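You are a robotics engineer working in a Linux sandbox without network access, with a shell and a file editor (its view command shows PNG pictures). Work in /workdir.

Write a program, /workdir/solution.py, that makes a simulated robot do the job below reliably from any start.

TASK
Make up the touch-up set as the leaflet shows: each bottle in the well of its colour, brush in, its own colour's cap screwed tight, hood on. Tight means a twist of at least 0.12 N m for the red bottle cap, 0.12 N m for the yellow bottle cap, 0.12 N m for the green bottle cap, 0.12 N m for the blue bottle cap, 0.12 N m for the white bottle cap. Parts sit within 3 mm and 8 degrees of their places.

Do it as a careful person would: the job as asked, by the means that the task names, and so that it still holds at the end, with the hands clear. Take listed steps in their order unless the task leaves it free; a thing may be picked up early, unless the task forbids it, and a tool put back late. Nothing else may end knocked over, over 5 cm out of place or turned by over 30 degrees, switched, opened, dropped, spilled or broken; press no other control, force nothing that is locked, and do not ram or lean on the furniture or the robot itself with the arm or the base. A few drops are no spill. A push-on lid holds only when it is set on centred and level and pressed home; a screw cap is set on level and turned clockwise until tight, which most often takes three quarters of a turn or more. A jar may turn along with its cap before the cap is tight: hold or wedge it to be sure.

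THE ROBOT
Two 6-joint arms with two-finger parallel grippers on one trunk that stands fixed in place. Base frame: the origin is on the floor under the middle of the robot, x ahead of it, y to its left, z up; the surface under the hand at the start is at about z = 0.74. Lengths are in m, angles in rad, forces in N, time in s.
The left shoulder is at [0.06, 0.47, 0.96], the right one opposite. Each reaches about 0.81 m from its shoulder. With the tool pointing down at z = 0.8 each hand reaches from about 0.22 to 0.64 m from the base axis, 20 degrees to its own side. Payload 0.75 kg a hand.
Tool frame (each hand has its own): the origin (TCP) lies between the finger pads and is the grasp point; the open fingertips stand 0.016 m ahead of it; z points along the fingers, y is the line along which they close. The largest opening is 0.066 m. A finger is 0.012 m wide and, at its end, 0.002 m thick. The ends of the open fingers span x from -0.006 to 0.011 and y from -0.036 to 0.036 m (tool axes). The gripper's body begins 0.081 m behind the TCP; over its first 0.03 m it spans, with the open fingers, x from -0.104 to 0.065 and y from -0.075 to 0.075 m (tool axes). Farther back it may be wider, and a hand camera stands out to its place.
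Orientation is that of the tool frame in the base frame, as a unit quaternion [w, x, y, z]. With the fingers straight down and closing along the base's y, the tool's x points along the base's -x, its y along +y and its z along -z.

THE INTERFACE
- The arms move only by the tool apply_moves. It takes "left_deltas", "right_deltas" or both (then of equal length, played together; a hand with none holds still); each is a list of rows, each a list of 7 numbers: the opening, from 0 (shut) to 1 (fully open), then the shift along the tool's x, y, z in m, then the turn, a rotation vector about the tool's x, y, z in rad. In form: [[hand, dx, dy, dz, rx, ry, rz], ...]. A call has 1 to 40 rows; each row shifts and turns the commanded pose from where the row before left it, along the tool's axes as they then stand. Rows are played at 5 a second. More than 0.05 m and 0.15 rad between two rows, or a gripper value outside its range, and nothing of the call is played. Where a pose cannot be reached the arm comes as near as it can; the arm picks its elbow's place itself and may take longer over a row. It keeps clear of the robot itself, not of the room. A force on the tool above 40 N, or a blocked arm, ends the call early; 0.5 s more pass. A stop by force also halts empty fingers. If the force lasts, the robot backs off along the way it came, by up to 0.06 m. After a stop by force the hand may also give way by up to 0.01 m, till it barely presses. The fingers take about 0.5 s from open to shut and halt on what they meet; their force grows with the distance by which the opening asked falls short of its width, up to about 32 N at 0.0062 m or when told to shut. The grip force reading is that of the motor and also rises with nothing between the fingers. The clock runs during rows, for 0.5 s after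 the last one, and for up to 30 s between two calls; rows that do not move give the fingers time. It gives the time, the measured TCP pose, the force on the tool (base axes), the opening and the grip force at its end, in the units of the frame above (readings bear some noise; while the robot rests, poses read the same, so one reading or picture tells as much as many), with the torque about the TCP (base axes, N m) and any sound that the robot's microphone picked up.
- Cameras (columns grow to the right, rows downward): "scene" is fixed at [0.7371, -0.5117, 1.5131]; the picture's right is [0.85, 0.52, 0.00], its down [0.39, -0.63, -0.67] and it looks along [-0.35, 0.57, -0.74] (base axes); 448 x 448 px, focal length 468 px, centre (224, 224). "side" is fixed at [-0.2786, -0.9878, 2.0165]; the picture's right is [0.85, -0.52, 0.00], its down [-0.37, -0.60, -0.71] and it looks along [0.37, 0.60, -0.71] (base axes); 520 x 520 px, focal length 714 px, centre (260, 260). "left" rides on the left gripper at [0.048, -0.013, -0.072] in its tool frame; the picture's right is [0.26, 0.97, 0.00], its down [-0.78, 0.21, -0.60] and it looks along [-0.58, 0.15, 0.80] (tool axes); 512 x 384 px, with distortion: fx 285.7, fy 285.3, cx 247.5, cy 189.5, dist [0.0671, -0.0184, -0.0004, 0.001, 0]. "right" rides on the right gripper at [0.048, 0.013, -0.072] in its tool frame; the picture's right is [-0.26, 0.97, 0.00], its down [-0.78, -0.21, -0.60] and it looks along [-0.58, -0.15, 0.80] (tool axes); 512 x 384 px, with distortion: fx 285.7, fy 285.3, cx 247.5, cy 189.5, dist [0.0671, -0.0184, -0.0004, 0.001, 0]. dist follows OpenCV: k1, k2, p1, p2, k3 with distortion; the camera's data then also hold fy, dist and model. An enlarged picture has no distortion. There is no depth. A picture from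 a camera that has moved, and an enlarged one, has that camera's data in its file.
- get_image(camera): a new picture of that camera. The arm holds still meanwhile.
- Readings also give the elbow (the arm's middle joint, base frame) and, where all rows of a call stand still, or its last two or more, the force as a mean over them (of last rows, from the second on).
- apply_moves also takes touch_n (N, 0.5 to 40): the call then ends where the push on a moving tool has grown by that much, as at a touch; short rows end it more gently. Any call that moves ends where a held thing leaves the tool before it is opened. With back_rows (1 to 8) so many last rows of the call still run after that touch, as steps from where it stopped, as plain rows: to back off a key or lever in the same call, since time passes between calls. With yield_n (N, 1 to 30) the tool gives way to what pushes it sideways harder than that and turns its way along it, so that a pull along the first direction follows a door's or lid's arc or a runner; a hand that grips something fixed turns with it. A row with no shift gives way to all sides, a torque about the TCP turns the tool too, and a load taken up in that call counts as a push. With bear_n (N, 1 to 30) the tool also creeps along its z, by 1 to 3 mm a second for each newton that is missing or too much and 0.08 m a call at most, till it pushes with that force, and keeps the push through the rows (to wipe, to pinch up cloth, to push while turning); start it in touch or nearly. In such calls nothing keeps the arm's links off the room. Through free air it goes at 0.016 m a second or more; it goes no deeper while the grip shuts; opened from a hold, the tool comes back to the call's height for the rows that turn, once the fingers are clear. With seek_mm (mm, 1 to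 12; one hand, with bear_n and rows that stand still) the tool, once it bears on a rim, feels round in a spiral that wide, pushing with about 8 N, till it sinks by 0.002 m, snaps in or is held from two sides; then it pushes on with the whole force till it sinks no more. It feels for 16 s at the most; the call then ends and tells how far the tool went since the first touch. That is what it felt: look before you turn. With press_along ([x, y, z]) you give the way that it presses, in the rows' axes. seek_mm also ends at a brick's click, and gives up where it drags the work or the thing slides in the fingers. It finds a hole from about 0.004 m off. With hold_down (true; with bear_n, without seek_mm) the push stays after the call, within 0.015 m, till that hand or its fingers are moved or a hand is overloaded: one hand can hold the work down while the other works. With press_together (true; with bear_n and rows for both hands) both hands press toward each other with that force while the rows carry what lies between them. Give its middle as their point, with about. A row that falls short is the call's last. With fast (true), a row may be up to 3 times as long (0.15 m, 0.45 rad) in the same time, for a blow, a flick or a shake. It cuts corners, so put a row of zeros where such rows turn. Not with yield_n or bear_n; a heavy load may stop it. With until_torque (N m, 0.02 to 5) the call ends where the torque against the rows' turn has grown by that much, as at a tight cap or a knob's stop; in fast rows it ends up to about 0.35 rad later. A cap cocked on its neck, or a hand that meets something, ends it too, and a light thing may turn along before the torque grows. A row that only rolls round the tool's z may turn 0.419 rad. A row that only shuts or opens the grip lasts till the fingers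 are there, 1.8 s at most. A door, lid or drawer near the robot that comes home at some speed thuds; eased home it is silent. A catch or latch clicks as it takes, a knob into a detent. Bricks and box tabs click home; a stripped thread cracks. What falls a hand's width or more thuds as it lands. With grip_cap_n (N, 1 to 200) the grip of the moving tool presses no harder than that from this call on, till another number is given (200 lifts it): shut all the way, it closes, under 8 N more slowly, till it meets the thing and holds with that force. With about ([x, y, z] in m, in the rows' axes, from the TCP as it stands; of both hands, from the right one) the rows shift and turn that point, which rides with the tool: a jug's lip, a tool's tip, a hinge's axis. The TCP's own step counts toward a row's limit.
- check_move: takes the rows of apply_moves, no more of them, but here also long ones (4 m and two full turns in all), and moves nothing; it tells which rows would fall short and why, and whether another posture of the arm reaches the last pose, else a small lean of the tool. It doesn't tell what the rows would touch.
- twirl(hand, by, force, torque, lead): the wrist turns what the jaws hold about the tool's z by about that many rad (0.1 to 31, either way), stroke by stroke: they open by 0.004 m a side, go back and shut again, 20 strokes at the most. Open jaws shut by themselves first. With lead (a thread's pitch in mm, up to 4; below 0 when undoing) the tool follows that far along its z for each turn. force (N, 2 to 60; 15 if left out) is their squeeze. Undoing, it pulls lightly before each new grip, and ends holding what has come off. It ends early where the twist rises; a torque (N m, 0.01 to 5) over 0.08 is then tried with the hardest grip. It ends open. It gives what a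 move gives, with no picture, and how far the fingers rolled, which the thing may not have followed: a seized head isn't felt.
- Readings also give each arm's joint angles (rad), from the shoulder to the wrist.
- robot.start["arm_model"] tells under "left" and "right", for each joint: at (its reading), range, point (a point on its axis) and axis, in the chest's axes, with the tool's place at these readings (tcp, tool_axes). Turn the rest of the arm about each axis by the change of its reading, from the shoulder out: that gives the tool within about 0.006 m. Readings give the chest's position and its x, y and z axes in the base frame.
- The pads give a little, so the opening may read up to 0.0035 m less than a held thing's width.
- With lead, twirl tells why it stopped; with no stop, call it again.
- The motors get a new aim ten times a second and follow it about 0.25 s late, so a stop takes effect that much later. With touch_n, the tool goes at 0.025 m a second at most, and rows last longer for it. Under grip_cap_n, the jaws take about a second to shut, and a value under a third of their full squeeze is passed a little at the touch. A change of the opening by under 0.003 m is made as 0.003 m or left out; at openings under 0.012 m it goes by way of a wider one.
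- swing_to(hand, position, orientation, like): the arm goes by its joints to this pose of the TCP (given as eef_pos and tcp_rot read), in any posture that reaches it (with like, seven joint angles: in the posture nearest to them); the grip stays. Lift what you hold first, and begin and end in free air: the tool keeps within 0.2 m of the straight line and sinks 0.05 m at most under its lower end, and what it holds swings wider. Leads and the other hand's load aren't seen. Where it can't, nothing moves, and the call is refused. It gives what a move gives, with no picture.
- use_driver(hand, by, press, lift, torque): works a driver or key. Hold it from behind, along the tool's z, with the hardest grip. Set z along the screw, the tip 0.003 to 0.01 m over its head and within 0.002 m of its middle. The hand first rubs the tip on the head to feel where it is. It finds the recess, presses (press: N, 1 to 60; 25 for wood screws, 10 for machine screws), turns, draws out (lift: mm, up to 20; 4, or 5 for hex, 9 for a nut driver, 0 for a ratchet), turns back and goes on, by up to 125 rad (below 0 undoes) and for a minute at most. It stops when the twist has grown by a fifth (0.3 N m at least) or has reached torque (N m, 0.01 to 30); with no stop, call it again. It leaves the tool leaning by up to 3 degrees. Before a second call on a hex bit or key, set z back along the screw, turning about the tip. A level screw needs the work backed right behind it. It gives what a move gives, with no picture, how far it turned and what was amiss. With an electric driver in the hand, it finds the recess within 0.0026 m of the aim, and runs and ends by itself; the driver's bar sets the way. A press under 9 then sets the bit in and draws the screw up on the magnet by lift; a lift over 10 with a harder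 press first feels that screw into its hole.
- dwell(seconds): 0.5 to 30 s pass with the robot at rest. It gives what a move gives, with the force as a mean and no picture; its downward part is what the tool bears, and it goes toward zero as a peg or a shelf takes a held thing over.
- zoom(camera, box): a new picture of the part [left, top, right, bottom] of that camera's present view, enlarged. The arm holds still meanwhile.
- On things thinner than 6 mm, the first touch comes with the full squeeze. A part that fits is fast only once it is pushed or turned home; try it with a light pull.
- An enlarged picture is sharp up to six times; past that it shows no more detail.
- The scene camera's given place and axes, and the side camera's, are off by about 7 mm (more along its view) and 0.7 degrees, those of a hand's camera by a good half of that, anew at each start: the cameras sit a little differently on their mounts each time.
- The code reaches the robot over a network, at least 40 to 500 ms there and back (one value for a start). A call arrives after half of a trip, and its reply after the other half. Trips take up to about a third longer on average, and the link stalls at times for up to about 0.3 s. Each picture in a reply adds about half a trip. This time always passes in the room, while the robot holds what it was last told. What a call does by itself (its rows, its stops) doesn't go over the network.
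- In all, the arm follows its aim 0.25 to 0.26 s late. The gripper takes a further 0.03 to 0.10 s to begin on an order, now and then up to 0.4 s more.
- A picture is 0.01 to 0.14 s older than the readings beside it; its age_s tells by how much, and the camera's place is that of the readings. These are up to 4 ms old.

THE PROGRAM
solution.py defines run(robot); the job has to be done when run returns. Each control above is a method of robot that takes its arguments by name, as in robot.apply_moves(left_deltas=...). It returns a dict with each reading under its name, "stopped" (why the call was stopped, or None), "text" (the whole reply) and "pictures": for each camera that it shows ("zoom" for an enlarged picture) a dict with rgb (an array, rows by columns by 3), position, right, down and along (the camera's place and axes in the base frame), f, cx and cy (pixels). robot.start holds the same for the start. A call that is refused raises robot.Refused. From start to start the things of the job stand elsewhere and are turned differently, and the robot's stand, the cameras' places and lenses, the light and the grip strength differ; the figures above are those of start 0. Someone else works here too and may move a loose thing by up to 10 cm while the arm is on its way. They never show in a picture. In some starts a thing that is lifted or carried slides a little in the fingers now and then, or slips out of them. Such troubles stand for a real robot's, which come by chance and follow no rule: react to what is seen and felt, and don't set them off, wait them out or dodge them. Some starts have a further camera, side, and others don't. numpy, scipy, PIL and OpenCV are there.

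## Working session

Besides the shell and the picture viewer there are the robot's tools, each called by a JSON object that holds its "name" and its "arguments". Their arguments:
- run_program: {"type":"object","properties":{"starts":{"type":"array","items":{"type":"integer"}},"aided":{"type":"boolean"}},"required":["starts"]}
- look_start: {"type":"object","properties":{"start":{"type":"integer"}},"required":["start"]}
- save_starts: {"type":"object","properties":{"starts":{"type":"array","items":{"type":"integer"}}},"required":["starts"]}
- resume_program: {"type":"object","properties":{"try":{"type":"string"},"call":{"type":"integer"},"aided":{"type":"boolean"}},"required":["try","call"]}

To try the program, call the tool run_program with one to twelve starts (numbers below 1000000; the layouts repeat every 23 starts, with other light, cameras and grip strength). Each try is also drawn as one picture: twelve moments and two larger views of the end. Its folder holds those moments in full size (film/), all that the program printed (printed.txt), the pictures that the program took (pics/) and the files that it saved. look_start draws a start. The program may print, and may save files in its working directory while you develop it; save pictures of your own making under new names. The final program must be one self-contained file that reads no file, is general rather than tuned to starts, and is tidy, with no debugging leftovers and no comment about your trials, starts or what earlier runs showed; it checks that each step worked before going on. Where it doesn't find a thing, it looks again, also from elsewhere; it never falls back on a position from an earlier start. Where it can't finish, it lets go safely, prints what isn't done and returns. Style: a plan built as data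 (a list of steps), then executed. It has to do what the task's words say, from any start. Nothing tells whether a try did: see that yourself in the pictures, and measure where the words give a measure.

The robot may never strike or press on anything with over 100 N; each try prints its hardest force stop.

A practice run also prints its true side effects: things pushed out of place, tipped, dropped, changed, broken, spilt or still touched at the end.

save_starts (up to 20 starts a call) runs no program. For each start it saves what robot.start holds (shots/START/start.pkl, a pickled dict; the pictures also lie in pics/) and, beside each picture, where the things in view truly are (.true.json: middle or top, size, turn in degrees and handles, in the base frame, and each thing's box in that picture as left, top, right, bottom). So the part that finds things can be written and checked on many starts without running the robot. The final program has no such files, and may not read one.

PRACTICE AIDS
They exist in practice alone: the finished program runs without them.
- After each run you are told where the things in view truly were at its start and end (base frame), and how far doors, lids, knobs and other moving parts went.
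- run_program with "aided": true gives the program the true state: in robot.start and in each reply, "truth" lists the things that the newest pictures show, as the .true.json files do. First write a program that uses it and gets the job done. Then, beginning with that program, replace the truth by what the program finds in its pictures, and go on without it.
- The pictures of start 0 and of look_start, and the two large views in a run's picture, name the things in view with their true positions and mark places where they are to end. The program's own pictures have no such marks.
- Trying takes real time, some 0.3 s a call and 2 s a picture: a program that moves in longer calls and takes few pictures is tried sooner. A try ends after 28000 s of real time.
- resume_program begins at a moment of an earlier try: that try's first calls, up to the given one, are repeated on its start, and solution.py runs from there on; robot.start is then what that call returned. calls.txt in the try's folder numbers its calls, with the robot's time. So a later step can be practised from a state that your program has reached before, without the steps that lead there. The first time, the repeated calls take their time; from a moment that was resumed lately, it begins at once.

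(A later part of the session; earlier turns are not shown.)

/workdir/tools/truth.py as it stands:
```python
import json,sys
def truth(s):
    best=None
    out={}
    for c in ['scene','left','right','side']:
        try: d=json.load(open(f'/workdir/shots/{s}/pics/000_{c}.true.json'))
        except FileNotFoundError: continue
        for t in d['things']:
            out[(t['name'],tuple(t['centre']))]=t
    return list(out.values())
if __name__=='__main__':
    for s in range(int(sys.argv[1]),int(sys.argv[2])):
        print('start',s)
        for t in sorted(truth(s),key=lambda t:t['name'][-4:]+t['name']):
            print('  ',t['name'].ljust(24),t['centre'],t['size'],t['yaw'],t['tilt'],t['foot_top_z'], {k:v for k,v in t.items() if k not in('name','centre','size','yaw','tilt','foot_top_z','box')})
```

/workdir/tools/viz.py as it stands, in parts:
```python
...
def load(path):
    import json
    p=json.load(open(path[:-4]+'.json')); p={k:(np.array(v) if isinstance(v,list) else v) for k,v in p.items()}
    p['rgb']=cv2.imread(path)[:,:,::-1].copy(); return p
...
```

```bash
cd /workdir; cat src/30_vision.py src/40_arm.py
```

```text
# ---------------------------------------------------------------- pictures

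class View:
    """A picture without distortion, with its camera's pose in the base frame."""

    def __init__(self, picture):
        self.rgb = cv2.GaussianBlur(picture['rgb'].astype(np.float32), (0, 0), 0.7)
        self.height, self.width = self.rgb.shape[:2]
        self.f, self.centre = picture['f'], np.array([picture['cx'], picture['cy']]) - 0.5
        u, _, vt = np.linalg.svd(np.c_[picture['right'], picture['down'], picture['along']])
        self.told = frame(u @ vt, picture['position'])
        self.pose = self.told
        self.screens = []

    @property
    def eye(self):
        return self.pose[:3, 3]

    def project(self, points):
        local = carry(inv(self.pose), points)
        depth = local[..., 2]
        return self.centre + self.f * local[..., :2] / np.maximum(depth, 1e-3)[..., None], depth

    def ray(self, pixel):
        flat = (np.asarray(pixel, float) - self.centre) / self.f
        return np.concatenate([flat, np.ones(flat.shape[:-1] + (1,))], -1) @ self.pose[:3, :3].T

    def on_level(self, pixel, z):
        ray = self.ray(pixel)
        return self.eye + ray * ((z - self.eye[2]) / np.minimum(ray[..., 2], -1e-3))[..., None]

    def inside(self, pixels, margin=0):
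        return ((pixels >= margin) & (pixels <= np.array([self.width, self.height]) - 1 - margin)).all(-1)

    def sample(self, pixels):
        grid = np.asarray(pixels, np.float32).reshape(-1, np.shape(pixels)[-2], 2)
        values = cv2.remap(self.rgb, grid, None, cv2.INTER_LINEAR, borderMode=cv2.BORDER_REPLICATE)
        return values.reshape(np.shape(pixels)[:-1] + (3,))

    def sees(self, points, solids=(), grow=0.001):
        """Whether each point is in the picture, with none of the (piece, pose) solids before it."""
        pixels, depth = self.project(points)
        seen = self.inside(pixels, 2) & (depth > 0.02)
        for piece, pose in itertools.chain(solids, self.screens):
            if piece.planes is None or not seen.any():
                continue
            back = inv(pose)
            local, eye = carry(back, points[seen]), carry(back, self.eye)
            way = local - eye
            along = np.clip(way @ (piece.middle - eye) / (way * way).sum(1), 0, 1)
            if np.linalg.norm(eye + along[:, None] * way - piece.middle, axis=1).min() < piece.radius + grow:
                seen[seen] = ~piece.hides(local, eye, grow)
        return seen


def tones(rgb):
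    """Brightness, red over green and green over blue, as logarithms."""
    log = np.log(rgb + 12)
    return np.stack([np.log(rgb.mean(-1) + 12), log[..., 0] - log[..., 1], log[..., 1] - log[..., 2]], -1)


# The way in `tones` by which a piece differs from what lies round it.
LOOKS = {'red': (0, 1, 0), 'green': (0, -1, 0), 'blue': (0, -0.3, -0.8), 'yellow': (0.2, 0, 1),
         'white': (1.2, -0.3, -1.2), 'pale': (1, 0, 0), 'bright': (0.8, 0, 0), 'dark': (-1, 0, 0), 'edge': (0, 0, 0)}


def outline(shape, pose, view, solids=(), count=160):
    """Points on the visible rims of a shape's pieces: base-frame places, outward normals in the picture, looks."""
    eye = carry(inv(pose), view.eye)
    rims = []
    for piece in shape:
        if piece.look is None or piece.facing is not None and piece.facing @ unit(eye - piece.middle) < 0.15:
            continue
        pixels, depth = view.project(carry(pose, piece.points))
        if depth.min() < 0.005:
            continue
        loop = cv2.convexHull(pixels.astype(np.float32), returnPoints=False)[:, 0]
        steps = np.roll(pixels[loop], -1, 0) - pixels[loop]
        rims.append((piece, loop, steps, np.linalg.norm(steps, axis=1) + 1e-9))
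    spacing = np.clip(sum(rim[3].sum() for rim in rims) / count, 2.5, 14)
    found = [(np.zeros((0, 3)), np.zeros((0, 2)), np.zeros((0, 3)))]
    for piece, loop, steps, sizes in rims:
        ends = np.cumsum(sizes)
        marks = np.arange(spacing / 2, ends[-1], spacing)
        k = np.searchsorted(ends, marks)
        part = (1 - (ends[k] - marks) / sizes[k])[:, None]
        points = piece.points[loop[k]] * (1 - part) + piece.points[np.roll(loop, -1)[k]] * part
        keep = np.ones(len(points), bool)
        for other in shape:
            if other is not piece and other.planes is not None and piece.facing is None:
                keep &= ~other.hides(points, eye, 0.1 * MM)
            elif other.planes is not None and other is not piece:
                keep &= ~other.hides(points, eye, -0.2 * MM)
        normals = np.c_[steps[k, 1], -steps[k, 0]] / sizes[k, None]
        found.append((carry(pose, points[keep]), normals[keep], np.tile(LOOKS[piece.look], (keep.sum(), 1))))
    points, normals, looks = (np.concatenate(column) for column in zip(*found))
    seen = view.sees(points, solids)
    return points[seen], normals[seen], looks[seen]


def edge_profiles(view, pixels, normals, looks, reach):
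    """For each rim point, how much like the wanted edge the picture is at each pixel along its normal (0 to 1),
    and where exactly that edge lies."""
    offsets = np.arange(-reach - 3, reach + 4)
    line = pixels[:, None] + offsets[:, None] * normals[:, None]
    across = normals[:, None, ::-1] * (1.2, -1.2)
    rgb = (view.sample(line - across) + view.sample(line) + view.sample(line + across)) / 3
    slope = np.linalg.norm(rgb[:, 2:] - rgb[:, :-2], axis=-1)
    before, here, after = slope[:, 1:-3], slope[:, 2:-2], slope[:, 3:-1]
    tone = tones(rgb)
    step = (tone[:, :-6] + tone[:, 1:-5] - tone[:, 5:-1] - tone[:, 6:]) / 2
    wanted = np.where(looks.any(1)[:, None], np.einsum('nok,nk->no', step, looks), np.linalg.norm(step, axis=-1))
    strength = np.clip(wanted / 0.22, 0, 1) * 0.75 + 0.25 * np.clip(np.linalg.norm(step, axis=-1) / 0.3, 0, 1)
    strength *= (here >= before) & (here > after) & view.inside(line[:, 3:-3], 2)
    strength *= here / (here + 8) * np.sqrt(here / (here.max(1, keepdims=True) + 1e-6)) ** 0.5
    exact = offsets[3:-3] + np.clip(0.5 * (before - after) / np.minimum(before - 2 * here + after, -1e-6), -0.5, 0.5)
    return strength, exact


def rim_motion(view, points, normals, about):
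    """Pixels by which each rim point moves along its normal for a nudge of the shape about a point."""
    local = carry(inv(view.pose), points)
    depth = local[:, 2:]
    pull = view.f / depth * np.c_[normals, -(normals * local[:, :2]).sum(1, keepdims=True) / depth]
    pull = pull @ view.pose[:3, :3].T
    return np.c_[pull, np.cross(points - about, pull)]


@dataclass
class Fit:
    pose: np.ndarray
    support: float = 0.0                    # share of the visible rim that lies on edges
    count: int = 0                          # visible rim points
    spread: np.ndarray = None               # covariance of a nudge of the pose


def spread_of(shifts, turns, axes=np.eye(3)):
    """Covariance of a nudge from its standard deviations in mm and degrees along the given axes."""
    sizes = np.r_[np.broadcast_to(shifts, 3) * MM, np.broadcast_to(turns, 3) * DEG]
    root = np.kron(np.eye(2), axes) * np.maximum(sizes, 1e-6)
    return root @ root.T


def search(shape, pose, views, spread, solids, dice):
    """The pose within the spread whose rim lies best on edges, by ever narrower random trials."""
    root = np.linalg.cholesky(spread)
    motions, profiles = [], []
    rims = [(view, *outline(shape, pose, view, solids, 110)) for view in views]
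    rims = [(view, points, normals, looks, rim_motion(view, points, normals, pose[:3, 3]) @ root)
            for view, points, normals, looks in rims if len(points)]
    if not rims:
        return pose
    reach = int(np.clip(2.6 * max(np.linalg.norm(rim[4], axis=1).max() for rim in rims), 4, 90))
    for view, points, normals, looks, motion in rims:
        profiles.append(edge_profiles(view, view.project(points)[0], normals, looks, reach)[0])
        motions.append(motion)
    motion, profile = np.concatenate(motions).astype(np.float32), np.concatenate(profiles).astype(np.float32)
    profile = np.pad(profile, ((0, 0), (1, 1)))
    rows = np.arange(len(profile)) * profile.shape[1]
    stiffness = motion.T @ motion / len(motion)
    trials = dice.normal(size=(1500, 6)) * 1.2
    trials[0] = 0
    blur = max(reach / 9, 1.5)
    while True:
        soft = profile.copy()
        for k in range(1, int(2 * blur) + 1):
            fade = np.float32(np.exp(-0.5 * (k / blur) ** 2))
            soft[:, k:] = np.maximum(soft[:, k:], profile[:, :-k] * fade)
            soft[:, :-k] = np.maximum(soft[:, :-k], profile[:, k:] * fade)
        soft[:, [0, -1]] = 0
        where = np.clip(trials.astype(np.float32) @ motion.T + (reach + 1.5), 0, 2 * reach + 2).astype(np.int32)
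        score = soft.ravel()[where + rows].mean(1) - 0.004 * (trials ** 2).sum(1)
        best = trials[np.argsort(-score)[:25]]
        if blur < 1.2:
            return nudged(pose, root @ best[0])
        jitter = np.linalg.cholesky(np.linalg.inv(np.eye(6) * 4 + stiffness * 3 / blur ** 2))
        trials = np.vstack([best, np.repeat(best, 24, 0) + dice.normal(size=(600, 6)) @ jitter.T])
        blur /= 1.6


def fit_shape(shape, guess, views, spread, solids=(), start=None, seek=True):
    """Lay a shape's rim on the edges in the views, near a guess with the given spread."""
    pose = guess if start is None else start
    dice = np.random.default_rng(0)
    if seek:
        pose = search(shape, pose, views, spread, solids, dice)
    prior = np.linalg.inv(spread)
    fit = Fit(pose, spread=spread)
    for width in (2.5, 1.6, 1.0, 0.8):
        motions, strengths, places = [], [], []
        for view in views:
            points, normals, looks = outline(shape, pose, view, solids)
            if len(points):
                strength, exact = edge_profiles(view, view.project(points)[0], normals, looks, 6)
                motions.append(rim_motion(view, points, normals, pose[:3, 3]))
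                strengths.append(strength)
                places.append(exact)
        if sum(map(len, motions)) < 8:
            return Fit(pose, spread=spread)
        motion, strength, exact = map(np.concatenate, (motions, strengths, places))
        delta, owed, rows = np.zeros(6), gap(pose, guess), np.arange(len(motion))
        for _ in range(4):
            miss = exact - (motion @ delta)[:, None]
            weights = strength / (1 + (miss / width) ** 2) ** 2
            pick = weights.argmax(1)
            weight, place = weights[rows, pick], exact[rows, pick]
            trust = weight / max(width, 1.0) ** 2 * min(1, 25 / len(motion))
            firmness = (motion.T * trust) @ motion + prior
            delta = np.linalg.solve(firmness, (motion.T * trust) @ place + prior @ owed)
        pose = nudged(pose, delta)
        on_edge = strength * (abs(exact - (motion @ delta)[:, None]) < 1.5)
        fit = Fit(pose, float(np.clip(on_edge.max(1) / 0.5, 0, 1).mean()), len(motion), np.linalg.inv(firmness))
    return fit
# ---------------------------------------------------------------- the arm's joints

SIDES = {'left': 1, 'right': -1}
UPPER_ARM, FOREARM, HAND = np.array([0.0596, 0, 0.2999]), 0.3, 0.1998
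LOWEST = np.array([-1.9, -1.4, 0.60, -2.6, 0.33, -2.95])
HIGHEST = np.array([1.9, 1.15, 2.90, 2.6, 2.10, 2.95])
FULL_OPENING = 0.066
STIFFNESS = np.array([60, 58, 245, 25, 40, 10])         # N m per rad


def links(shoulder, q):
    """Each joint's axis and a point on it, and the tool's pose. Both arms count their angles as the right one does."""
    rot, at, axes, points = np.eye(3), shoulder, [], []
    for angle, axis, reach in zip(q, (Z, Y, Y, Z, Y, Z), (0 * Z, UPPER_ARM, FOREARM * Z, 0 * Z, HAND * Z, 0 * Z)):
        axes.append(rot @ axis)
        points.append(at)
        rot = rot @ turn(axis * angle)
        at = at + rot @ reach
    return np.array(axes), np.array(points), frame(rot, at)


def jacobian(shoulder, q, point=None):
    """The nudge of the tool, about the point or else its own origin, for a turn of each joint."""
    axes, points, tool = links(shoulder, q)
    return np.c_[np.cross(axes, (tool[:3, 3] if point is None else point) - points), axes].T


def joints_for(shoulder, poses):
    """Joint angles for one tool pose or many, with the elbow up and the wrist unflipped; not a number where out of reach."""
    poses = np.asarray(poses)
    wrist = poses[..., :3, 3] - HAND * poses[..., :3, 2] - shoulder
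    out, far, upper = np.hypot(wrist[..., 0], wrist[..., 1]), np.linalg.norm(wrist, axis=-1), length(UPPER_ARM)
    crook = np.arctan2(UPPER_ARM[0], UPPER_ARM[2])
    with np.errstate(invalid='ignore'):
        bend = np.arccos((far ** 2 - upper ** 2 - FOREARM ** 2) / (2 * upper * FOREARM))
    waist = np.arctan2(wrist[..., 1], wrist[..., 0])
    lift = np.arctan2(out, wrist[..., 2]) - np.arctan2(FOREARM * np.sin(bend), upper + FOREARM * np.cos(bend)) - crook
    pitch, zero = lift + bend + crook, np.zeros_like(waist)
    cw, sw, cp, sp = np.cos(waist), np.sin(waist), np.cos(pitch), np.sin(pitch)
    back = np.stack([np.stack([cw * cp, sw * cp, -sp], -1), np.stack([-sw, cw, zero], -1),
                     np.stack([cw * sp, sw * sp, cp], -1)], -2)
    m = back @ poses[..., :3, :3]
    return np.stack([waist, lift, bend + crook, np.arctan2(m[..., 1, 2], m[..., 0, 2]),
                     np.arccos(np.clip(m[..., 2, 2], -1, 1)), np.arctan2(m[..., 2, 1], -m[..., 2, 0])], -1)


def room_to_limits(q):
    """The least angle between any joint and the end of the range in which it works well."""
    return np.nan_to_num(np.minimum(q - LOWEST, HIGHEST - q).min(-1), nan=-1.0)


def give(shoulder, q):
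    """How far each joint sags under the arm's weight, and how far friction lets it trail its aim."""
    axes, points, tool = links(shoulder, q)
    hand = 8.3 * np.cross(carry(tool, (-0.012, 0, -0.12)) - points, -Z)
    arm = np.cross(8.8 * (points[2] - points[1]) + 4.0 * (points[3] - points[1]), -Z) @ axes[1]
    load = (hand * axes).sum(1) + arm * np.eye(6)[1]
    sag = load * (0, 3.3, 0.8, 6, 6, 0) + (0, 0, 3.5, 0, 0, 0)
    return sag * 0.001, (np.array([2.5, 10, 8, 3.5, 4.5, 4.5]) + abs(load) * (0, 1.1, 0, 0, 0, 0)) * 0.001


def eased(count):
    """Shares of a way for so many rows, setting out and arriving gently."""
    speed = np.minimum(np.minimum(np.arange(count) + 1.0, 0.75 * (count - np.arange(count)) - 0.35), 2)
    return np.cumsum(speed) / speed.sum()


class Trouble(Exception):
    """A step did not go as it should."""


class Arm:
    """One arm. Its poses and joint angles are the true ones: the readings plus the errors that calibration finds."""

    def __init__(self, robot, side):
        self.robot, self.side = robot, side
        self.mounting = np.array([0.06, 0.47 * SIDES[side], 0.96])
        self.errors = np.zeros(15)                      # joints' zeros, the camera's mount, the shoulder's place
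        self.habit = np.zeros((2, 6))                   # what each joint was seen to trail beyond `give`, falling and rising
        self.lean = np.zeros(6)                         # the side of its friction on which each joint rests
        self.opening, self.squeeze = FULL_OPENING, 200
        self.held, self.aim, self.aim_known = None, None, False
        self.note(robot.start)
        self.told_mount = inv(links(self.mounting, self.reading)[2]) @ View(robot.start['pictures'][side]).told

    @property
    def shoulder(self):
        return self.mounting + self.errors[12:]

    @property
    def mount(self):
        return nudged(self.told_mount, self.errors[6:12])

    @property
    def joints(self):
        return self.reading + self.errors[:6]

    @property
    def pose(self):
        return self.pose_at(self.joints)

    def pose_at(self, joints):
        return links(self.shoulder, joints)[2]

    def joints_at(self, poses):
        return joints_for(self.shoulder, poses)

    def note(self, reply):
        mirror = -SIDES[self.side]
        self.reading = np.array(reply[self.side + '_joint angles'])[[0, 1, 3, 4, 5, 6]] * (mirror, 1, 1, mirror, 1, mirror)
        self.width = reply[self.side + '_finger_gap']
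        self.torque = np.array(reply[self.side + '_wrist_torque'])
        self.reply = reply

    def note_camera(self, told):
        """A picture tells the arm's pose afresh."""
        slope = jacobian(self.mounting, self.reading)
        miss = gap(links(self.mounting, self.reading)[2], told @ inv(self.told_mount))
        self.reading = self.reading + np.linalg.solve(slope.T @ slope + 1e-4 * np.eye(6), slope.T @ miss)

    def take_aim(self):
        """Give the motors a known aim that keeps the arm where it is."""
        self.aim, self.lean = self.reading - give(self.mounting, self.reading)[0], np.zeros(6)
        pose = links(self.mounting, self.aim)[2]
        x, y, z, w = Rotation.from_matrix(pose[:3, :3]).as_quat()
        self.note(self.robot.swing_to(hand=self.side, position=pose[:3, 3].tolist(), orientation=[w, x, y, z]))
        self.aim_known = True

    def play(self, aims, **options):
        """Send the motors through these aims, a row or more for each. Returns why the robot stopped short, if it did."""
        rows, at = [], links(self.mounting, self.aim)[2]
        for aim in aims:
            whole = gap(at, links(self.mounting, aim)[2])
            parts = int(max(length(whole[:3]) / 0.047, length(whole[3:]) / 0.142)) + 1
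            for k in range(1, parts + 1):
                pose = links(self.mounting, self.aim + (aim - self.aim) * k / parts)[2]
                step, at = inv(at) @ pose, pose
                rows.append([self.opening / FULL_OPENING, *step[:3, 3].tolist(), *turn_of(step[:3, :3]).tolist()])
            self.aim = aim
        for k in range(0, len(rows), 40):
            self.note(self.robot.apply_moves(**{self.side + '_deltas': rows[k:k + 40]}, grip_cap_n=self.squeeze, **options))
            if self.reply['stopped']:
                self.aim, self.lean, self.aim_known = self.reading - give(self.mounting, self.reading)[0], np.zeros(6), False
                return self.reply['stopped']
        return None

    def follow(self, path, free=True, **options):
        """Move through these joint angles, a row for each, aiming past them by the joints' sag and friction."""
        aims, start = [], self.reading
        edge = start
        for joints in path:
            wanted = joints - self.errors[:6]
            moving = abs(wanted - edge) > 0.0009
            self.lean = np.where(moving, np.sign(wanted - edge), self.lean)
            edge = np.where(moving, wanted, edge)
            sag, trail = give(self.mounting, wanted)
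            habit = np.where(self.lean > 0, self.habit[1], self.habit[0])
            aims.append(np.where(edge != start, wanted - sag + trail * self.lean - habit, self.aim))
        stopped = self.play(aims, **options)
        if free and not stopped:
            sure = abs(edge - start) > 0.004
            self.habit[(self.lean > 0).astype(int), np.arange(6)] += 0.3 * sure * np.clip(self.reading - wanted, -0.01, 0.01)
        return stopped

    def line(self, start, goal, stride=0.02):
        """Joint angles along the straight way between two poses."""
        whole = gap(start, goal)
        count = int(max(length(whole[:3]) / stride, length(whole[3:]) / (5 * stride)) + 2)
        path = self.joints_at([nudged(start, whole * share) for share in eased(count)])
        if not np.isfinite(path).all():
            raise Trouble('out of reach')
        return list(path)

    def slide(self, goal, stride=0.02, **options):
        return self.follow(self.line(self.pose, goal, stride), **options)

    def settle(self, goal, within=1.0 * MM, height=1.5 * MM, tries=4):
        """Trim the pose till the TCP is that near the goal. Small sideways misses are left to the wrist, which is finer."""
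        for _ in range(tries):
            miss = gap(self.pose, goal)
            rough = abs(miss[2]) > height or length(miss[3:]) > 1.5 * DEG or length(miss[:2]) > 3 * MM
            if not rough and length(miss[:2]) < within:
                return True
            slope = jacobian(self.shoulder, self.joints)
            weights = 1 / np.array([0.3 * MM, 0.3 * MM, height, DEG, DEG, DEG])
            effort = np.full(6, 30) if rough else np.array([300, 3000, 500, 100, 100, 100])
            step = np.linalg.lstsq(np.vstack([slope * weights[:, None], np.diag(effort)]), np.r_[miss * weights, np.zeros(6)])[0]
            self.follow([self.joints + step])
        return False

    def push(self, force, rows=3, **options):
        """Bear on what the tool touches with a force (N, base axes)."""
        sag, trail = give(self.mounting, self.reading)
        torques = jacobian(self.shoulder, self.joints)[:3].T @ force
        self.lean = np.sign(torques) * np.eye(6)[1]
        goal = self.reading - sag + torques / STIFFNESS + trail * self.lean
        return self.play([self.aim + (goal - self.aim) * k / rows for k in range(1, rows + 1)], **options)

    def grip(self, opening, squeeze=200):
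        self.opening, self.squeeze = float(np.clip(opening, 0, FULL_OPENING)), squeeze
        return self.play([self.aim])
```

```bash
cd /workdir; cat src/50_calibration.py src/60_world.py; cat /tmp/e1.py; cat tools/trace.py
```

```text
# ---------------------------------------------------------------- calibration

class Calibration:
    """Finds the arms' errors and the tray's place together, from all pictures of the tray and the fingers so far."""

    ARM_SPREAD = np.r_[np.array([0.7, 0.4, 0.4, 2, 2, 2]) * DEG, [4 * MM] * 3, [0.25 * DEG] * 3, [1.2 * MM] * 3]
    TRAY_SPREAD = np.array([15 * MM, 15 * MM, 0.2 * MM, 0.03 * DEG, 0.03 * DEG, 2 * DEG])

    def __init__(self, arms, tray_guess):
        self.arms, self.guess, self.tray = list(arms), tray_guess, tray_guess
        self.sightings, self.mounts = [], {}
        self.covariance = np.diag(np.r_[self.ARM_SPREAD, self.ARM_SPREAD, self.TRAY_SPREAD] ** 2)

    def saw_fingers(self, arm, mount, spread):
        self.mounts[arm.side] = gap(arm.told_mount, mount), np.linalg.inv(spread + spread_of(0.3, 0.1))
        self.solve()

    def saw_tray(self, arm, view, fit):
        firmness = np.linalg.inv(fit.spread + spread_of(0.35, 0.08))
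        self.sightings.append((arm, view.reading, inv(view.pose) @ fit.pose, firmness))
        self.solve()

    def camera_slope(self, arm, reading, point):
        """The camera's pose, and how errors nudge what it sees at a point, relative to the tray's own nudge."""
        joints = reading + arm.errors[:6]
        tool = arm.pose_at(joints)
        camera, axes = tool @ arm.mount, tool[:3, :3]
        point = carry(camera, point)
        first = 15 * self.arms.index(arm)
        slope = np.zeros((6, 36))
        slope[:, first:first + 6] = jacobian(arm.shoulder, joints, point)
        slope[:3, first + 6:first + 9] = axes
        slope[:, first + 9:first + 12] = np.c_[np.cross(axes.T, point - camera[:3, 3]), axes.T].T
        slope[:3, first + 12:first + 15] = np.eye(3)
        return camera, slope

    def doubt(self, arm, point):
        """Covariance of the pose in which this arm's camera now shows something at a point, as against the tray."""
        slope = self.camera_slope(arm, arm.reading, carry(inv(arm.pose @ arm.mount), point))[1]
        slope[:, 30:] = -np.eye(6)
        slope[:3, 33:] = np.cross(point - self.tray[:3, 3], np.eye(3)).T
        return slope @ self.covariance @ slope.T + spread_of(0.5, 0.15)

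    def solve(self):
        prior = np.r_[self.ARM_SPREAD, self.ARM_SPREAD, self.TRAY_SPREAD] ** -2
        for _ in range(3 if len(self.sightings) < 20 else 1):
            state = np.r_[self.arms[0].errors, self.arms[1].errors, gap(self.guess, self.tray)]
            firmness, pull = np.diag(prior), -prior * state
            for k, arm in enumerate(self.arms):
                if arm.side in self.mounts:
                    seen, weight = self.mounts[arm.side]
                    part = slice(15 * k + 6, 15 * k + 12)
                    firmness[part, part] += weight
                    pull[part] += weight @ (seen - state[part])
            for arm, reading, seen, weight in self.sightings:
                camera, slope = self.camera_slope(arm, reading, seen[:3, 3])
                slope[:, 30:] = -np.eye(6)
                miss = gap(camera @ seen, self.tray)
                oddity = miss @ np.linalg.solve(np.linalg.inv(weight) + slope @ self.covariance @ slope.T, miss)
                weight = weight / (1 + oddity / 15)
                firmness += slope.T @ weight @ slope
                pull += slope.T @ weight @ miss
            self.covariance = np.linalg.inv(firmness)
            state += self.covariance @ pull
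            self.arms[0].errors, self.arms[1].errors = state[:15], state[15:30]
            self.tray = nudged(self.guess, state[30:])
# ---------------------------------------------------------------- what stands where

STAND = block((-400, 190), (-620, 620), (700, 835))


@dataclass(eq=False)
class Thing:
    kind: str
    colour: str
    pose: np.ndarray                        # in the base frame, as last seen
    in_hand: np.ndarray = None              # in the tool frame, while it is held
    home: str = None                        # the colour of the well at which it has been put

    def __post_init__(self):
        self.shape = SHAPES[self.kind](self.colour)
        self.name = f'{self.colour} {self.kind}' if self.kind in ('bottle', 'cap') else self.kind

    @property
    def at(self):
        return self.pose[:3, 3]

    @property
    def axis(self):
        return self.pose[:3, 2]

    def solids(self, pose=None):
        return [(piece, self.pose if pose is None else pose) for piece in self.shape if piece.planes is not None]


def clearance(balls, poses, solids, most=0.025):
    """For each pose, the least distance of the balls that ride on it from the solids, up to `most`."""
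    poses = np.asarray(poses).reshape(-1, 4, 4)
    points = (balls[:, :3] @ poses[:, :3, :3].transpose(0, 2, 1) + poses[:, None, :3, 3]).reshape(-1, 3)
    radii = np.tile(balls[:, 3], len(poses))
    low, high = np.ascontiguousarray(points.T - radii - most), np.ascontiguousarray(points.T + radii + most)
    least, largest = low.min(1), high.max(1)
    room = np.full(len(points), most)
    for piece, pose in solids:
        box = carry(pose, piece.box)
        bottom, top = box.min(0), box.max(0)
        if (least > top).any() or (largest < bottom).any():
            continue
        near = np.flatnonzero((low[2] < top[2]) & (low[1] < top[1]) & (high[1] > bottom[1]) & (low[0] < top[0]) & (high[0] > bottom[0]))
        if len(near):
            room[near] = np.minimum(room[near], piece.distance(carry(inv(pose), points[near])) - radii[near])
    return room.reshape(len(poses), -1).min(1)


class World:
    """The arms, the fixed bench and the loose things, with safe ways to move among them and to look at them."""

    def __init__(self, robot):
        self.robot = robot
        self.arms = {side: Arm(robot, side) for side in SIDES}
        self.bench = tray_shape() + bench_shape()
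        self.calibration = Calibration(self.arms.values(), shift((0.53, 0.08, TRAY_Z)))
        self.things = []

    @property
    def tray(self):
        return self.calibration.tray

    def solids(self, *without):
        fixed = [(piece, self.tray) for piece in self.bench if piece.planes is not None] + [(STAND, np.eye(4))]
        return fixed + [solid for thing in self.things if thing.in_hand is None and thing not in without for solid in thing.solids()]

    def balls(self, arm, opening=None):
        """The outline of a hand with what it holds."""
        balls = gripper_balls(arm.width if opening is None else opening, arm.mount)
        if arm.held:
            balls = np.vstack([balls, np.c_[carry(arm.held.in_hand, SKINS[arm.held.kind]), np.zeros(len(SKINS[arm.held.kind]))]])
        return balls

    def route(self, arm, start, goal, margin=0.022):
        """Joint angles from start to goal, with the arm raised at the shoulder as far as it takes to clear everything."""
        balls, solids = self.balls(arm, max(arm.width, arm.opening)), self.solids()
        ends = clearance(balls, [arm.pose_at(start), arm.pose_at(goal)], solids, margin) - 0.002
        sweep = max(length(gap(arm.pose_at(a), arm.pose_at(b)) * (1, 1, 1, 0.12, 0.12, 0.12))
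                    for a, b in itertools.pairwise(np.linspace(start, goal, 5))) * 4
        count = int(sweep / 0.012) + 2
        path, gone = np.linspace(start, goal, count), np.linspace(0, sweep, count)
        wanted = np.minimum(margin - 0.001, np.minimum(ends[0] + gone, ends[1] + sweep - gone))
        poses = np.array([arm.pose_at(joints) for joints in path])
        notch = np.array([spin(turn(Z * joints[0]) @ Y * -0.03, arm.shoulder) for joints in path])
        lift, low = np.zeros(count), np.arange(count)
        for _ in range(16):
            low = low[clearance(balls, poses[low], solids, margin) < wanted[low]]
            if not len(low):
                break
            lift[low] += 0.03
            poses[low] = notch[low] @ poses[low]
        else:
            raise Trouble('no free way')
        apart = np.maximum(abs(gone[:, None] - gone) - 0.025, 0)
        path[:, 1] -= np.maximum(lift - 1.5 * apart, 0).max(1)
        return np.vstack([start, path, goal])

    def travel(self, arm, goal, pace=1.0):
        """Take a hand through free air to a pose."""
        joints = arm.joints_at(goal)
        if not np.isfinite(joints).all():
            raise Trouble('out of reach')
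        if not arm.aim_known:
            arm.take_aim()
        route = self.route(arm, arm.joints, joints)
        poses = [arm.pose_at(joints) for joints in route]
        steps = np.array([gap(a, b) for a, b in itertools.pairwise(poses)])
        rows = np.max([np.linalg.norm(steps[:, :3], axis=1) / 0.036, np.linalg.norm(steps[:, 3:], axis=1) / 0.125,
                       abs(np.diff(route, axis=0)).max(1) / 0.16], 0)
        marks = np.r_[0, np.cumsum(rows / pace + 1e-9)]
        shares = eased(int(marks[-1] + 2.7)) * marks[-1]
        if arm.follow(np.stack([np.interp(shares, marks, column) for column in route.T], 1)):
            raise Trouble(f'the {arm.side} arm was stopped on its way')

    def park(self, arm):
        side = SIDES[arm.side]
        pose = frame(turn(Z * side * -0.2) @ DOWN, (0.27, side * 0.43, 1.0))
        if length(gap(arm.pose, pose)) > 0.08:
            self.travel(arm, pose)

    def look(self, arm, points=None):
        """A picture from a hand's camera, enlarged as far as still shows the points."""
        lens = self.robot.start['pictures'][arm.side]
        size = np.array(lens['rgb'].shape[1::-1], float)
        middle, share = size / 2, 1.0
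        if points is not None:
            local = carry(inv(arm.pose @ arm.mount), points)
            flat = local[:, :2] / np.maximum(local[:, 2:], 0.02)
            pixels = np.clip(flat * lens['f'] + (lens['cx'], lens['cy']), 0, size)
            share = np.clip(((np.ptp(pixels, axis=0) + 24) / size).max(), 0.17, 1)
            middle = np.clip((pixels.min(0) + pixels.max(0)) / 2, size * share / 2, size * (1 - share / 2))
        box = np.r_[middle - size * share / 2, middle + size * share / 2].round().astype(int).tolist()
        view = View(self.robot.zoom(camera=arm.side, box=box)['pictures']['zoom'])
        arm.note_camera(view.told)
        view.arm, view.reading, view.width_held, view.held = arm, arm.reading, arm.width, arm.held
        return self.aligned(view)

    def aligned(self, view):
        """Place a hand camera's view by the newest calibration, with the hand's own fingers and load as screens."""
        arm = view.arm
        view.tool = arm.pose_at(view.reading + arm.errors[:6])
        view.pose = view.tool @ arm.mount
        view.screens = [(piece, view.tool) for piece in finger_shape(view.width_held)]
        return view

    def loads(self, arm):
        return arm.held.solids(arm.pose @ arm.held.in_hand) if arm.held else []

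    def sight_tray(self, view, least=0.62):
        """Add what a view shows of the tray to the calibration."""
        arm = view.arm
        solids = [solid for thing in self.things if thing.in_hand is None and thing.kind != 'hood' for solid in thing.solids()]
        spread = self.calibration.doubt(arm, self.tray[:3, 3])
        fit = fit_shape(self.bench, self.tray, [view], spread * 2 + spread_of(1, 0.3), solids + self.loads(arm))
        fit = fit_shape(self.bench, fit.pose, [view], spread_of(8, 3), solids + self.loads(arm), seek=False)
        good = fit.support > least and fit.count > 50
        if good:
            self.calibration.saw_tray(arm, view, fit)
            self.aligned(view)
        TRACE('tray', view, [(self.bench, self.tray if good else fit.pose)], f'{fit.support:.2f} {fit.count}')
        return good

    def sight_fingers(self, arm):
        """Find the camera's place on the hand from how it sees the fingers."""
        views, shapes = [], []
        for opening in (0.022, 0.05):
            arm.grip(opening)
            view = self.look(arm)
            eye = arm.told_mount[:3, 3]
            view.pose, view.screens = arm.told_mount, []
            shape = [Piece(piece.points - eye, piece.look) for piece in finger_shape(arm.width)]
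            fit = fit_shape(shape, shift(eye), [view], spread_of(4, 0.2), start=views[-1].pose if views else None)
            fit = fit_shape(shape, shift(eye), [view], spread_of(4, 0.2), start=fit.pose)
            fit = fit_shape(shape, shift(eye), [view], spread_of(4, 0.2), start=fit.pose, seek=False)
            TRACE('fingers', view, [(shape, fit.pose)], f'{fit.support:.2f}')
            views.append(fit)
        good = [fit for fit in views if fit.support > 0.6]
        if good:
            middle = np.mean([gap(shift(eye), fit.pose) for fit in good], 0)
            self.calibration.saw_fingers(arm, shift(eye) @ inv(nudged(shift(eye), middle)) @ arm.told_mount, good[-1].spread)
        return bool(good)

    def viewpoint(self, arm, point, distance=0.17, way=None, slant=0.45):
        """A free pose from which a hand's camera sees a point past the fingers, looking about along `way`
        and that far from straight down."""
        sight = unit(np.array([-0.22, 0.04 * SIDES[arm.side], 1]))
        outward = heading(point - arm.shoulder)
        rots = np.array([turn(Z * (outward + yaw)) @ turn(Y * -lean) @ DOWN
                         for yaw in np.arange(-5, 6) * 0.4 for lean in np.arange(-2, 7) * 0.16])
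        poses = np.tile(np.eye(4), (len(rots), 1, 1))
        poses[:, :3, :3], poses[:, :3, 3] = rots, point - rots @ (arm.mount[:3, 3] + sight * distance)
        joints, sights = arm.joints_at(poses), rots @ sight
        wish = np.sin(slant) * (level(outward) if way is None else way) - np.cos(slant) * Z
        cost = np.linalg.norm(sights - wish, axis=1) + 0.05 * abs(np.nan_to_num(joints - arm.joints)).max(1)
        order = [k for k in np.argsort(cost) if room_to_limits(joints[k]) > 0.03]
        for k in order[:25]:
            if clearance(self.balls(arm), poses[k], self.solids())[0] > 0.018:
                return poses[k], cost[k]
        return None, np.inf
def calibrate(w):
    for arm in w.arms.values():
        arm.take_aim(); w.park(arm); LOG('fingers',w.sight_fingers(arm),fmt(arm.errors[6:12]))
    for arm in w.arms.values():
        s=SIDES[arm.side]
        for y,dist,az,sl in ((.07,.24,-40,.5),(.06,.17,0,.5),(.08,.17,-85,.5),(.03,.17,-45,.8),(.1,.17,-50,.15),(.05,.17,30,.7)):
            P=carry(w.tray,(0,y*s,0)); pose,c=w.viewpoint(arm,P,dist,level(az*s*DEG),sl)
            if pose is None: LOG('no viewpoint'); continue
            w.travel(arm,pose); LOG('miss',fmt(gap(arm.pose,pose)))
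            v=w.look(arm); w.sight_tray(v); LOG(round(c,2),(arm.errors[:6]/DEG).round(2),w.tray[:3,3],np.sqrt(np.diag(w.calibration.doubt(arm,P)))[:3]/MM)
        w.park(arm)
def run(robot):
    robot=Spy(robot); w=World(robot); w.things=true_things(robot.start); LOG([t.name for t in w.things])
    hood=[t for t in w.things if t.kind=='hood'][0]
    w.calibration=Calibration(w.arms.values(),shift((hood.at[0]-.085+.004,hood.at[1]-.005,TRAY_Z)))
    calibrate(w)
    rng=np.random.default_rng(0)
    for arm in w.arms.values():
        s=SIDES[arm.side]
        for k in range(8):
            p=np.array([rng.uniform(.35,.5),s*rng.uniform(.1,.3),.89]); goal=frame(turn(Z*(heading(p-arm.shoulder)+rng.uniform(-.7,.7)))@turn(-Y*rng.uniform(0,.5))@DOWN,p)
            w.travel(arm,shift(.03*Z)@goal); out=[fmt(gap(arm.pose,shift(.03*Z)@goal))]
            arm.slide(goal); out.append(fmt(gap(arm.pose,goal)))
            for i in range(3):
                arm.settle(goal,.5*MM,tries=1); out.append(fmt(gap(arm.pose,goal))[:3])
            LOG(*out)
        LOG(arm.habit*1e3); w.park(arm)
# ---- development tracing (appended to experiments only)
import os, pickle, time, sys
np.set_printoptions(precision=4,suppress=True,linewidth=200)
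os.makedirs('tr',exist_ok=True); _log=open('log.txt','w',buffering=1); _n=[0]; _robot=[None]; _t=[0,0]; _truth={}
def LOG(*a): print('[%d %.0fs cpu%.0f]'%(_t[1],_t[0],time.process_time()),*a,file=_log)
def TRACE(tag,view=None,items=(),text=''):
    if view is None: return LOG(tag,text)
    _n[0]+=1; im=np.clip(view.rgb,0,255).astype(np.uint8)[:,:,::-1].copy()
    for k,(shape,pose) in enumerate(items):
        P,N,L=outline(shape,pose,view,(),200)
        for u in view.project(P)[0]: cv2.circle(im,tuple((u*16).astype(int)),8,((255,0,255),(0,255,0),(0,0,255))[min(k,2)],-1,cv2.LINE_AA,4)
    t='%d %s %s'%(_n[0],tag,text); cv2.putText(im,t,(3,14),0,.45,(0,0,0),3); cv2.putText(im,t,(3,14),0,.45,(0,255,255),1)
    cv2.imwrite('tr/%04d.jpg'%_n[0],im,[1,85]); LOG('pic',t)
class Spy:
    def __init__(s,r): s.r=r; s.start=r.start; s.Refused=r.Refused; s.see(r.start)
    def see(s,out):
        _t[0]=out.get('t',_t[0])
        for t in out.get('truth',()): _truth.setdefault('all',[]).append(t)
        if 'truth' in out: _truth['last']=out['truth']
    def __getattr__(s,name):
        def f(**kw):
            out=getattr(s.r,name)(**kw); _t[1]+=1; s.see(out)
            if out.get('stopped'): LOG('STOPPED',name,out['stopped'])
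            if out.get('sound') or 'sound' in out.get('text','').lower(): LOG('SOUND',[l for l in out['text'].split('\n') if 'sound' in l.lower()])
            return out
        return f
def tpose(t):
    return frame(Rotation.from_euler('ZX',[t['yaw'],t['tilt']],degrees=True).as_matrix(),t['centre'])
def true_things(start):
    out=[]
    for t in start['truth']:
        n=t['name']; kind='bottle' if 'touch-up bottle' in n else 'cap' if 'cap' in n else 'brush' if 'brush' in n else 'hood' if 'hood' in n else None
        if kind is None: continue
        P=tpose(t)
        if kind=='hood': P=P@spin(Z*np.pi/2)
        if not any(o.kind==kind and length(o.at-P[:3,3])<.004 for o in out): out.append(Thing(kind,n.split()[0] if kind in('bottle','cap') else 'white',P))
    return out
def fmt(d): return np.r_[d[:3]/MM,d[3:]/DEG].round(1)
```

```bash
cd /workdir; ls runs/012_start18 runs/012_start18/tr; cat tools/mont.py; python3 tools/mont.py view/a.png 4 0.8 runs/012_start6/tr/00{02,04,05,06,07,09,10,11,12,13,15,16}.jpg
```

```text
runs/012_start18:
calls.txt
film
film.png
log.txt
pics
printed.txt
solution.py
tr

runs/012_start18/tr:
0001.jpg
0002.jpg
0003.jpg
0004.jpg
0005.jpg
0006.jpg
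0007.jpg
0008.jpg
0009.jpg
0010.jpg
0011.jpg
0012.jpg
0013.jpg
0014.jpg
0015.jpg
0016.jpg
#!/usr/bin/env python3
"""mont.py out cols scale files..."""
import sys
from PIL import Image, ImageDraw
out,cols,scale=sys.argv[1],int(sys.argv[2]),float(sys.argv[3])
ims=[Image.open(f).convert('RGB') for f in sys.argv[4:]]
ims=[i.resize((int(i.width*scale),int(i.height*scale)),Image.LANCZOS) for i in ims]
w=max(i.width for i in ims);h=max(i.height for i in ims)
rows=(len(ims)+cols-1)//cols
W=Image.new('RGB',(w*cols,h*rows))
for k,i in enumerate(ims):
    d=ImageDraw.Draw(i); d.text((2,2),sys.argv[4+k].split('/')[-1][:-4],fill=(255,0,255))
    W.paste(i,(w*(k%cols),h*(k//cols)))
W.save(out)
```

View /workdir/view/a.png

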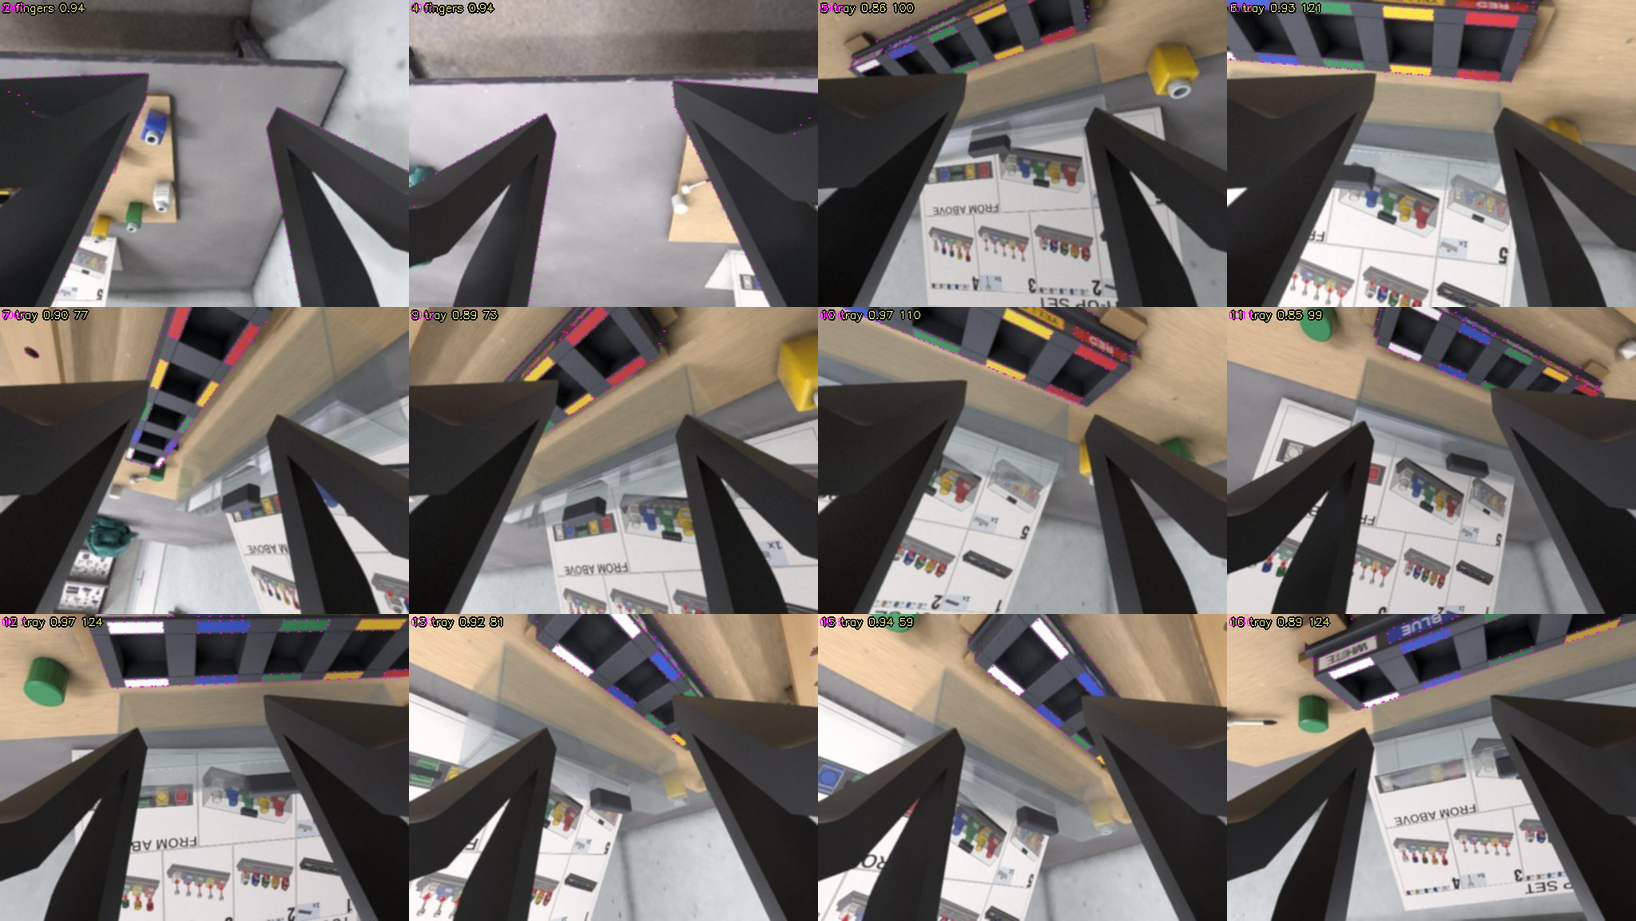

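```bash
cd /workdir; python3 tools/truth.py 18 18; cat tools/build.sh; python3 - <<'E'
import json,glob
for f in sorted(glob.glob('shots/18/pics/*scene*.true.json'))[:1]:
    d=json.load(open(f)); 
    print(type(d)); 
    L=d if isinstance(d,list) else d.get('things',d)
    print([t['name'] for t in L]); print(L[0])
E
cat runs/012_start18/printed.txt | tail -30
```

```text
#!/bin/bash
# build.sh            -> solution.py = final program
# build.sh exp.py     -> solution.py = program + experiment (redefines run)
cd /workdir
python3 - "$@" <<'P'
import glob,sys
s='\n\n'.join(open(f).read().rstrip('\n')+'\n' for f in sorted(glob.glob('src/*.py')))
open('sol.py','w').write(s)
for a in sys.argv[1:]: s+='\n\n'+open(a).read()
open('solution.py','w').write(s)
P
python3 -m py_compile solution.py
<class 'dict'>
['red touch-up bottle', 'brush insert', 'yellow touch-up bottle', 'brush insert', 'green touch-up bottle', 'brush insert', 'blue touch-up bottle', 'brush insert', 'white touch-up bottle', 'brush insert', 'clear hood', 'red bottle cap', 'yellow bottle cap', 'green bottle cap', 'blue bottle cap', 'white bottle cap']
{'name': 'red touch-up bottle', 'centre': [0.355, 0.191, 0.78], 'size': [0.03, 0.03, 0.057], 'yaw': -169.0, 'tilt': 0, 'foot_top_z': [0.752, 0.809], 'box': [264, 268, 285, 293]}
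```

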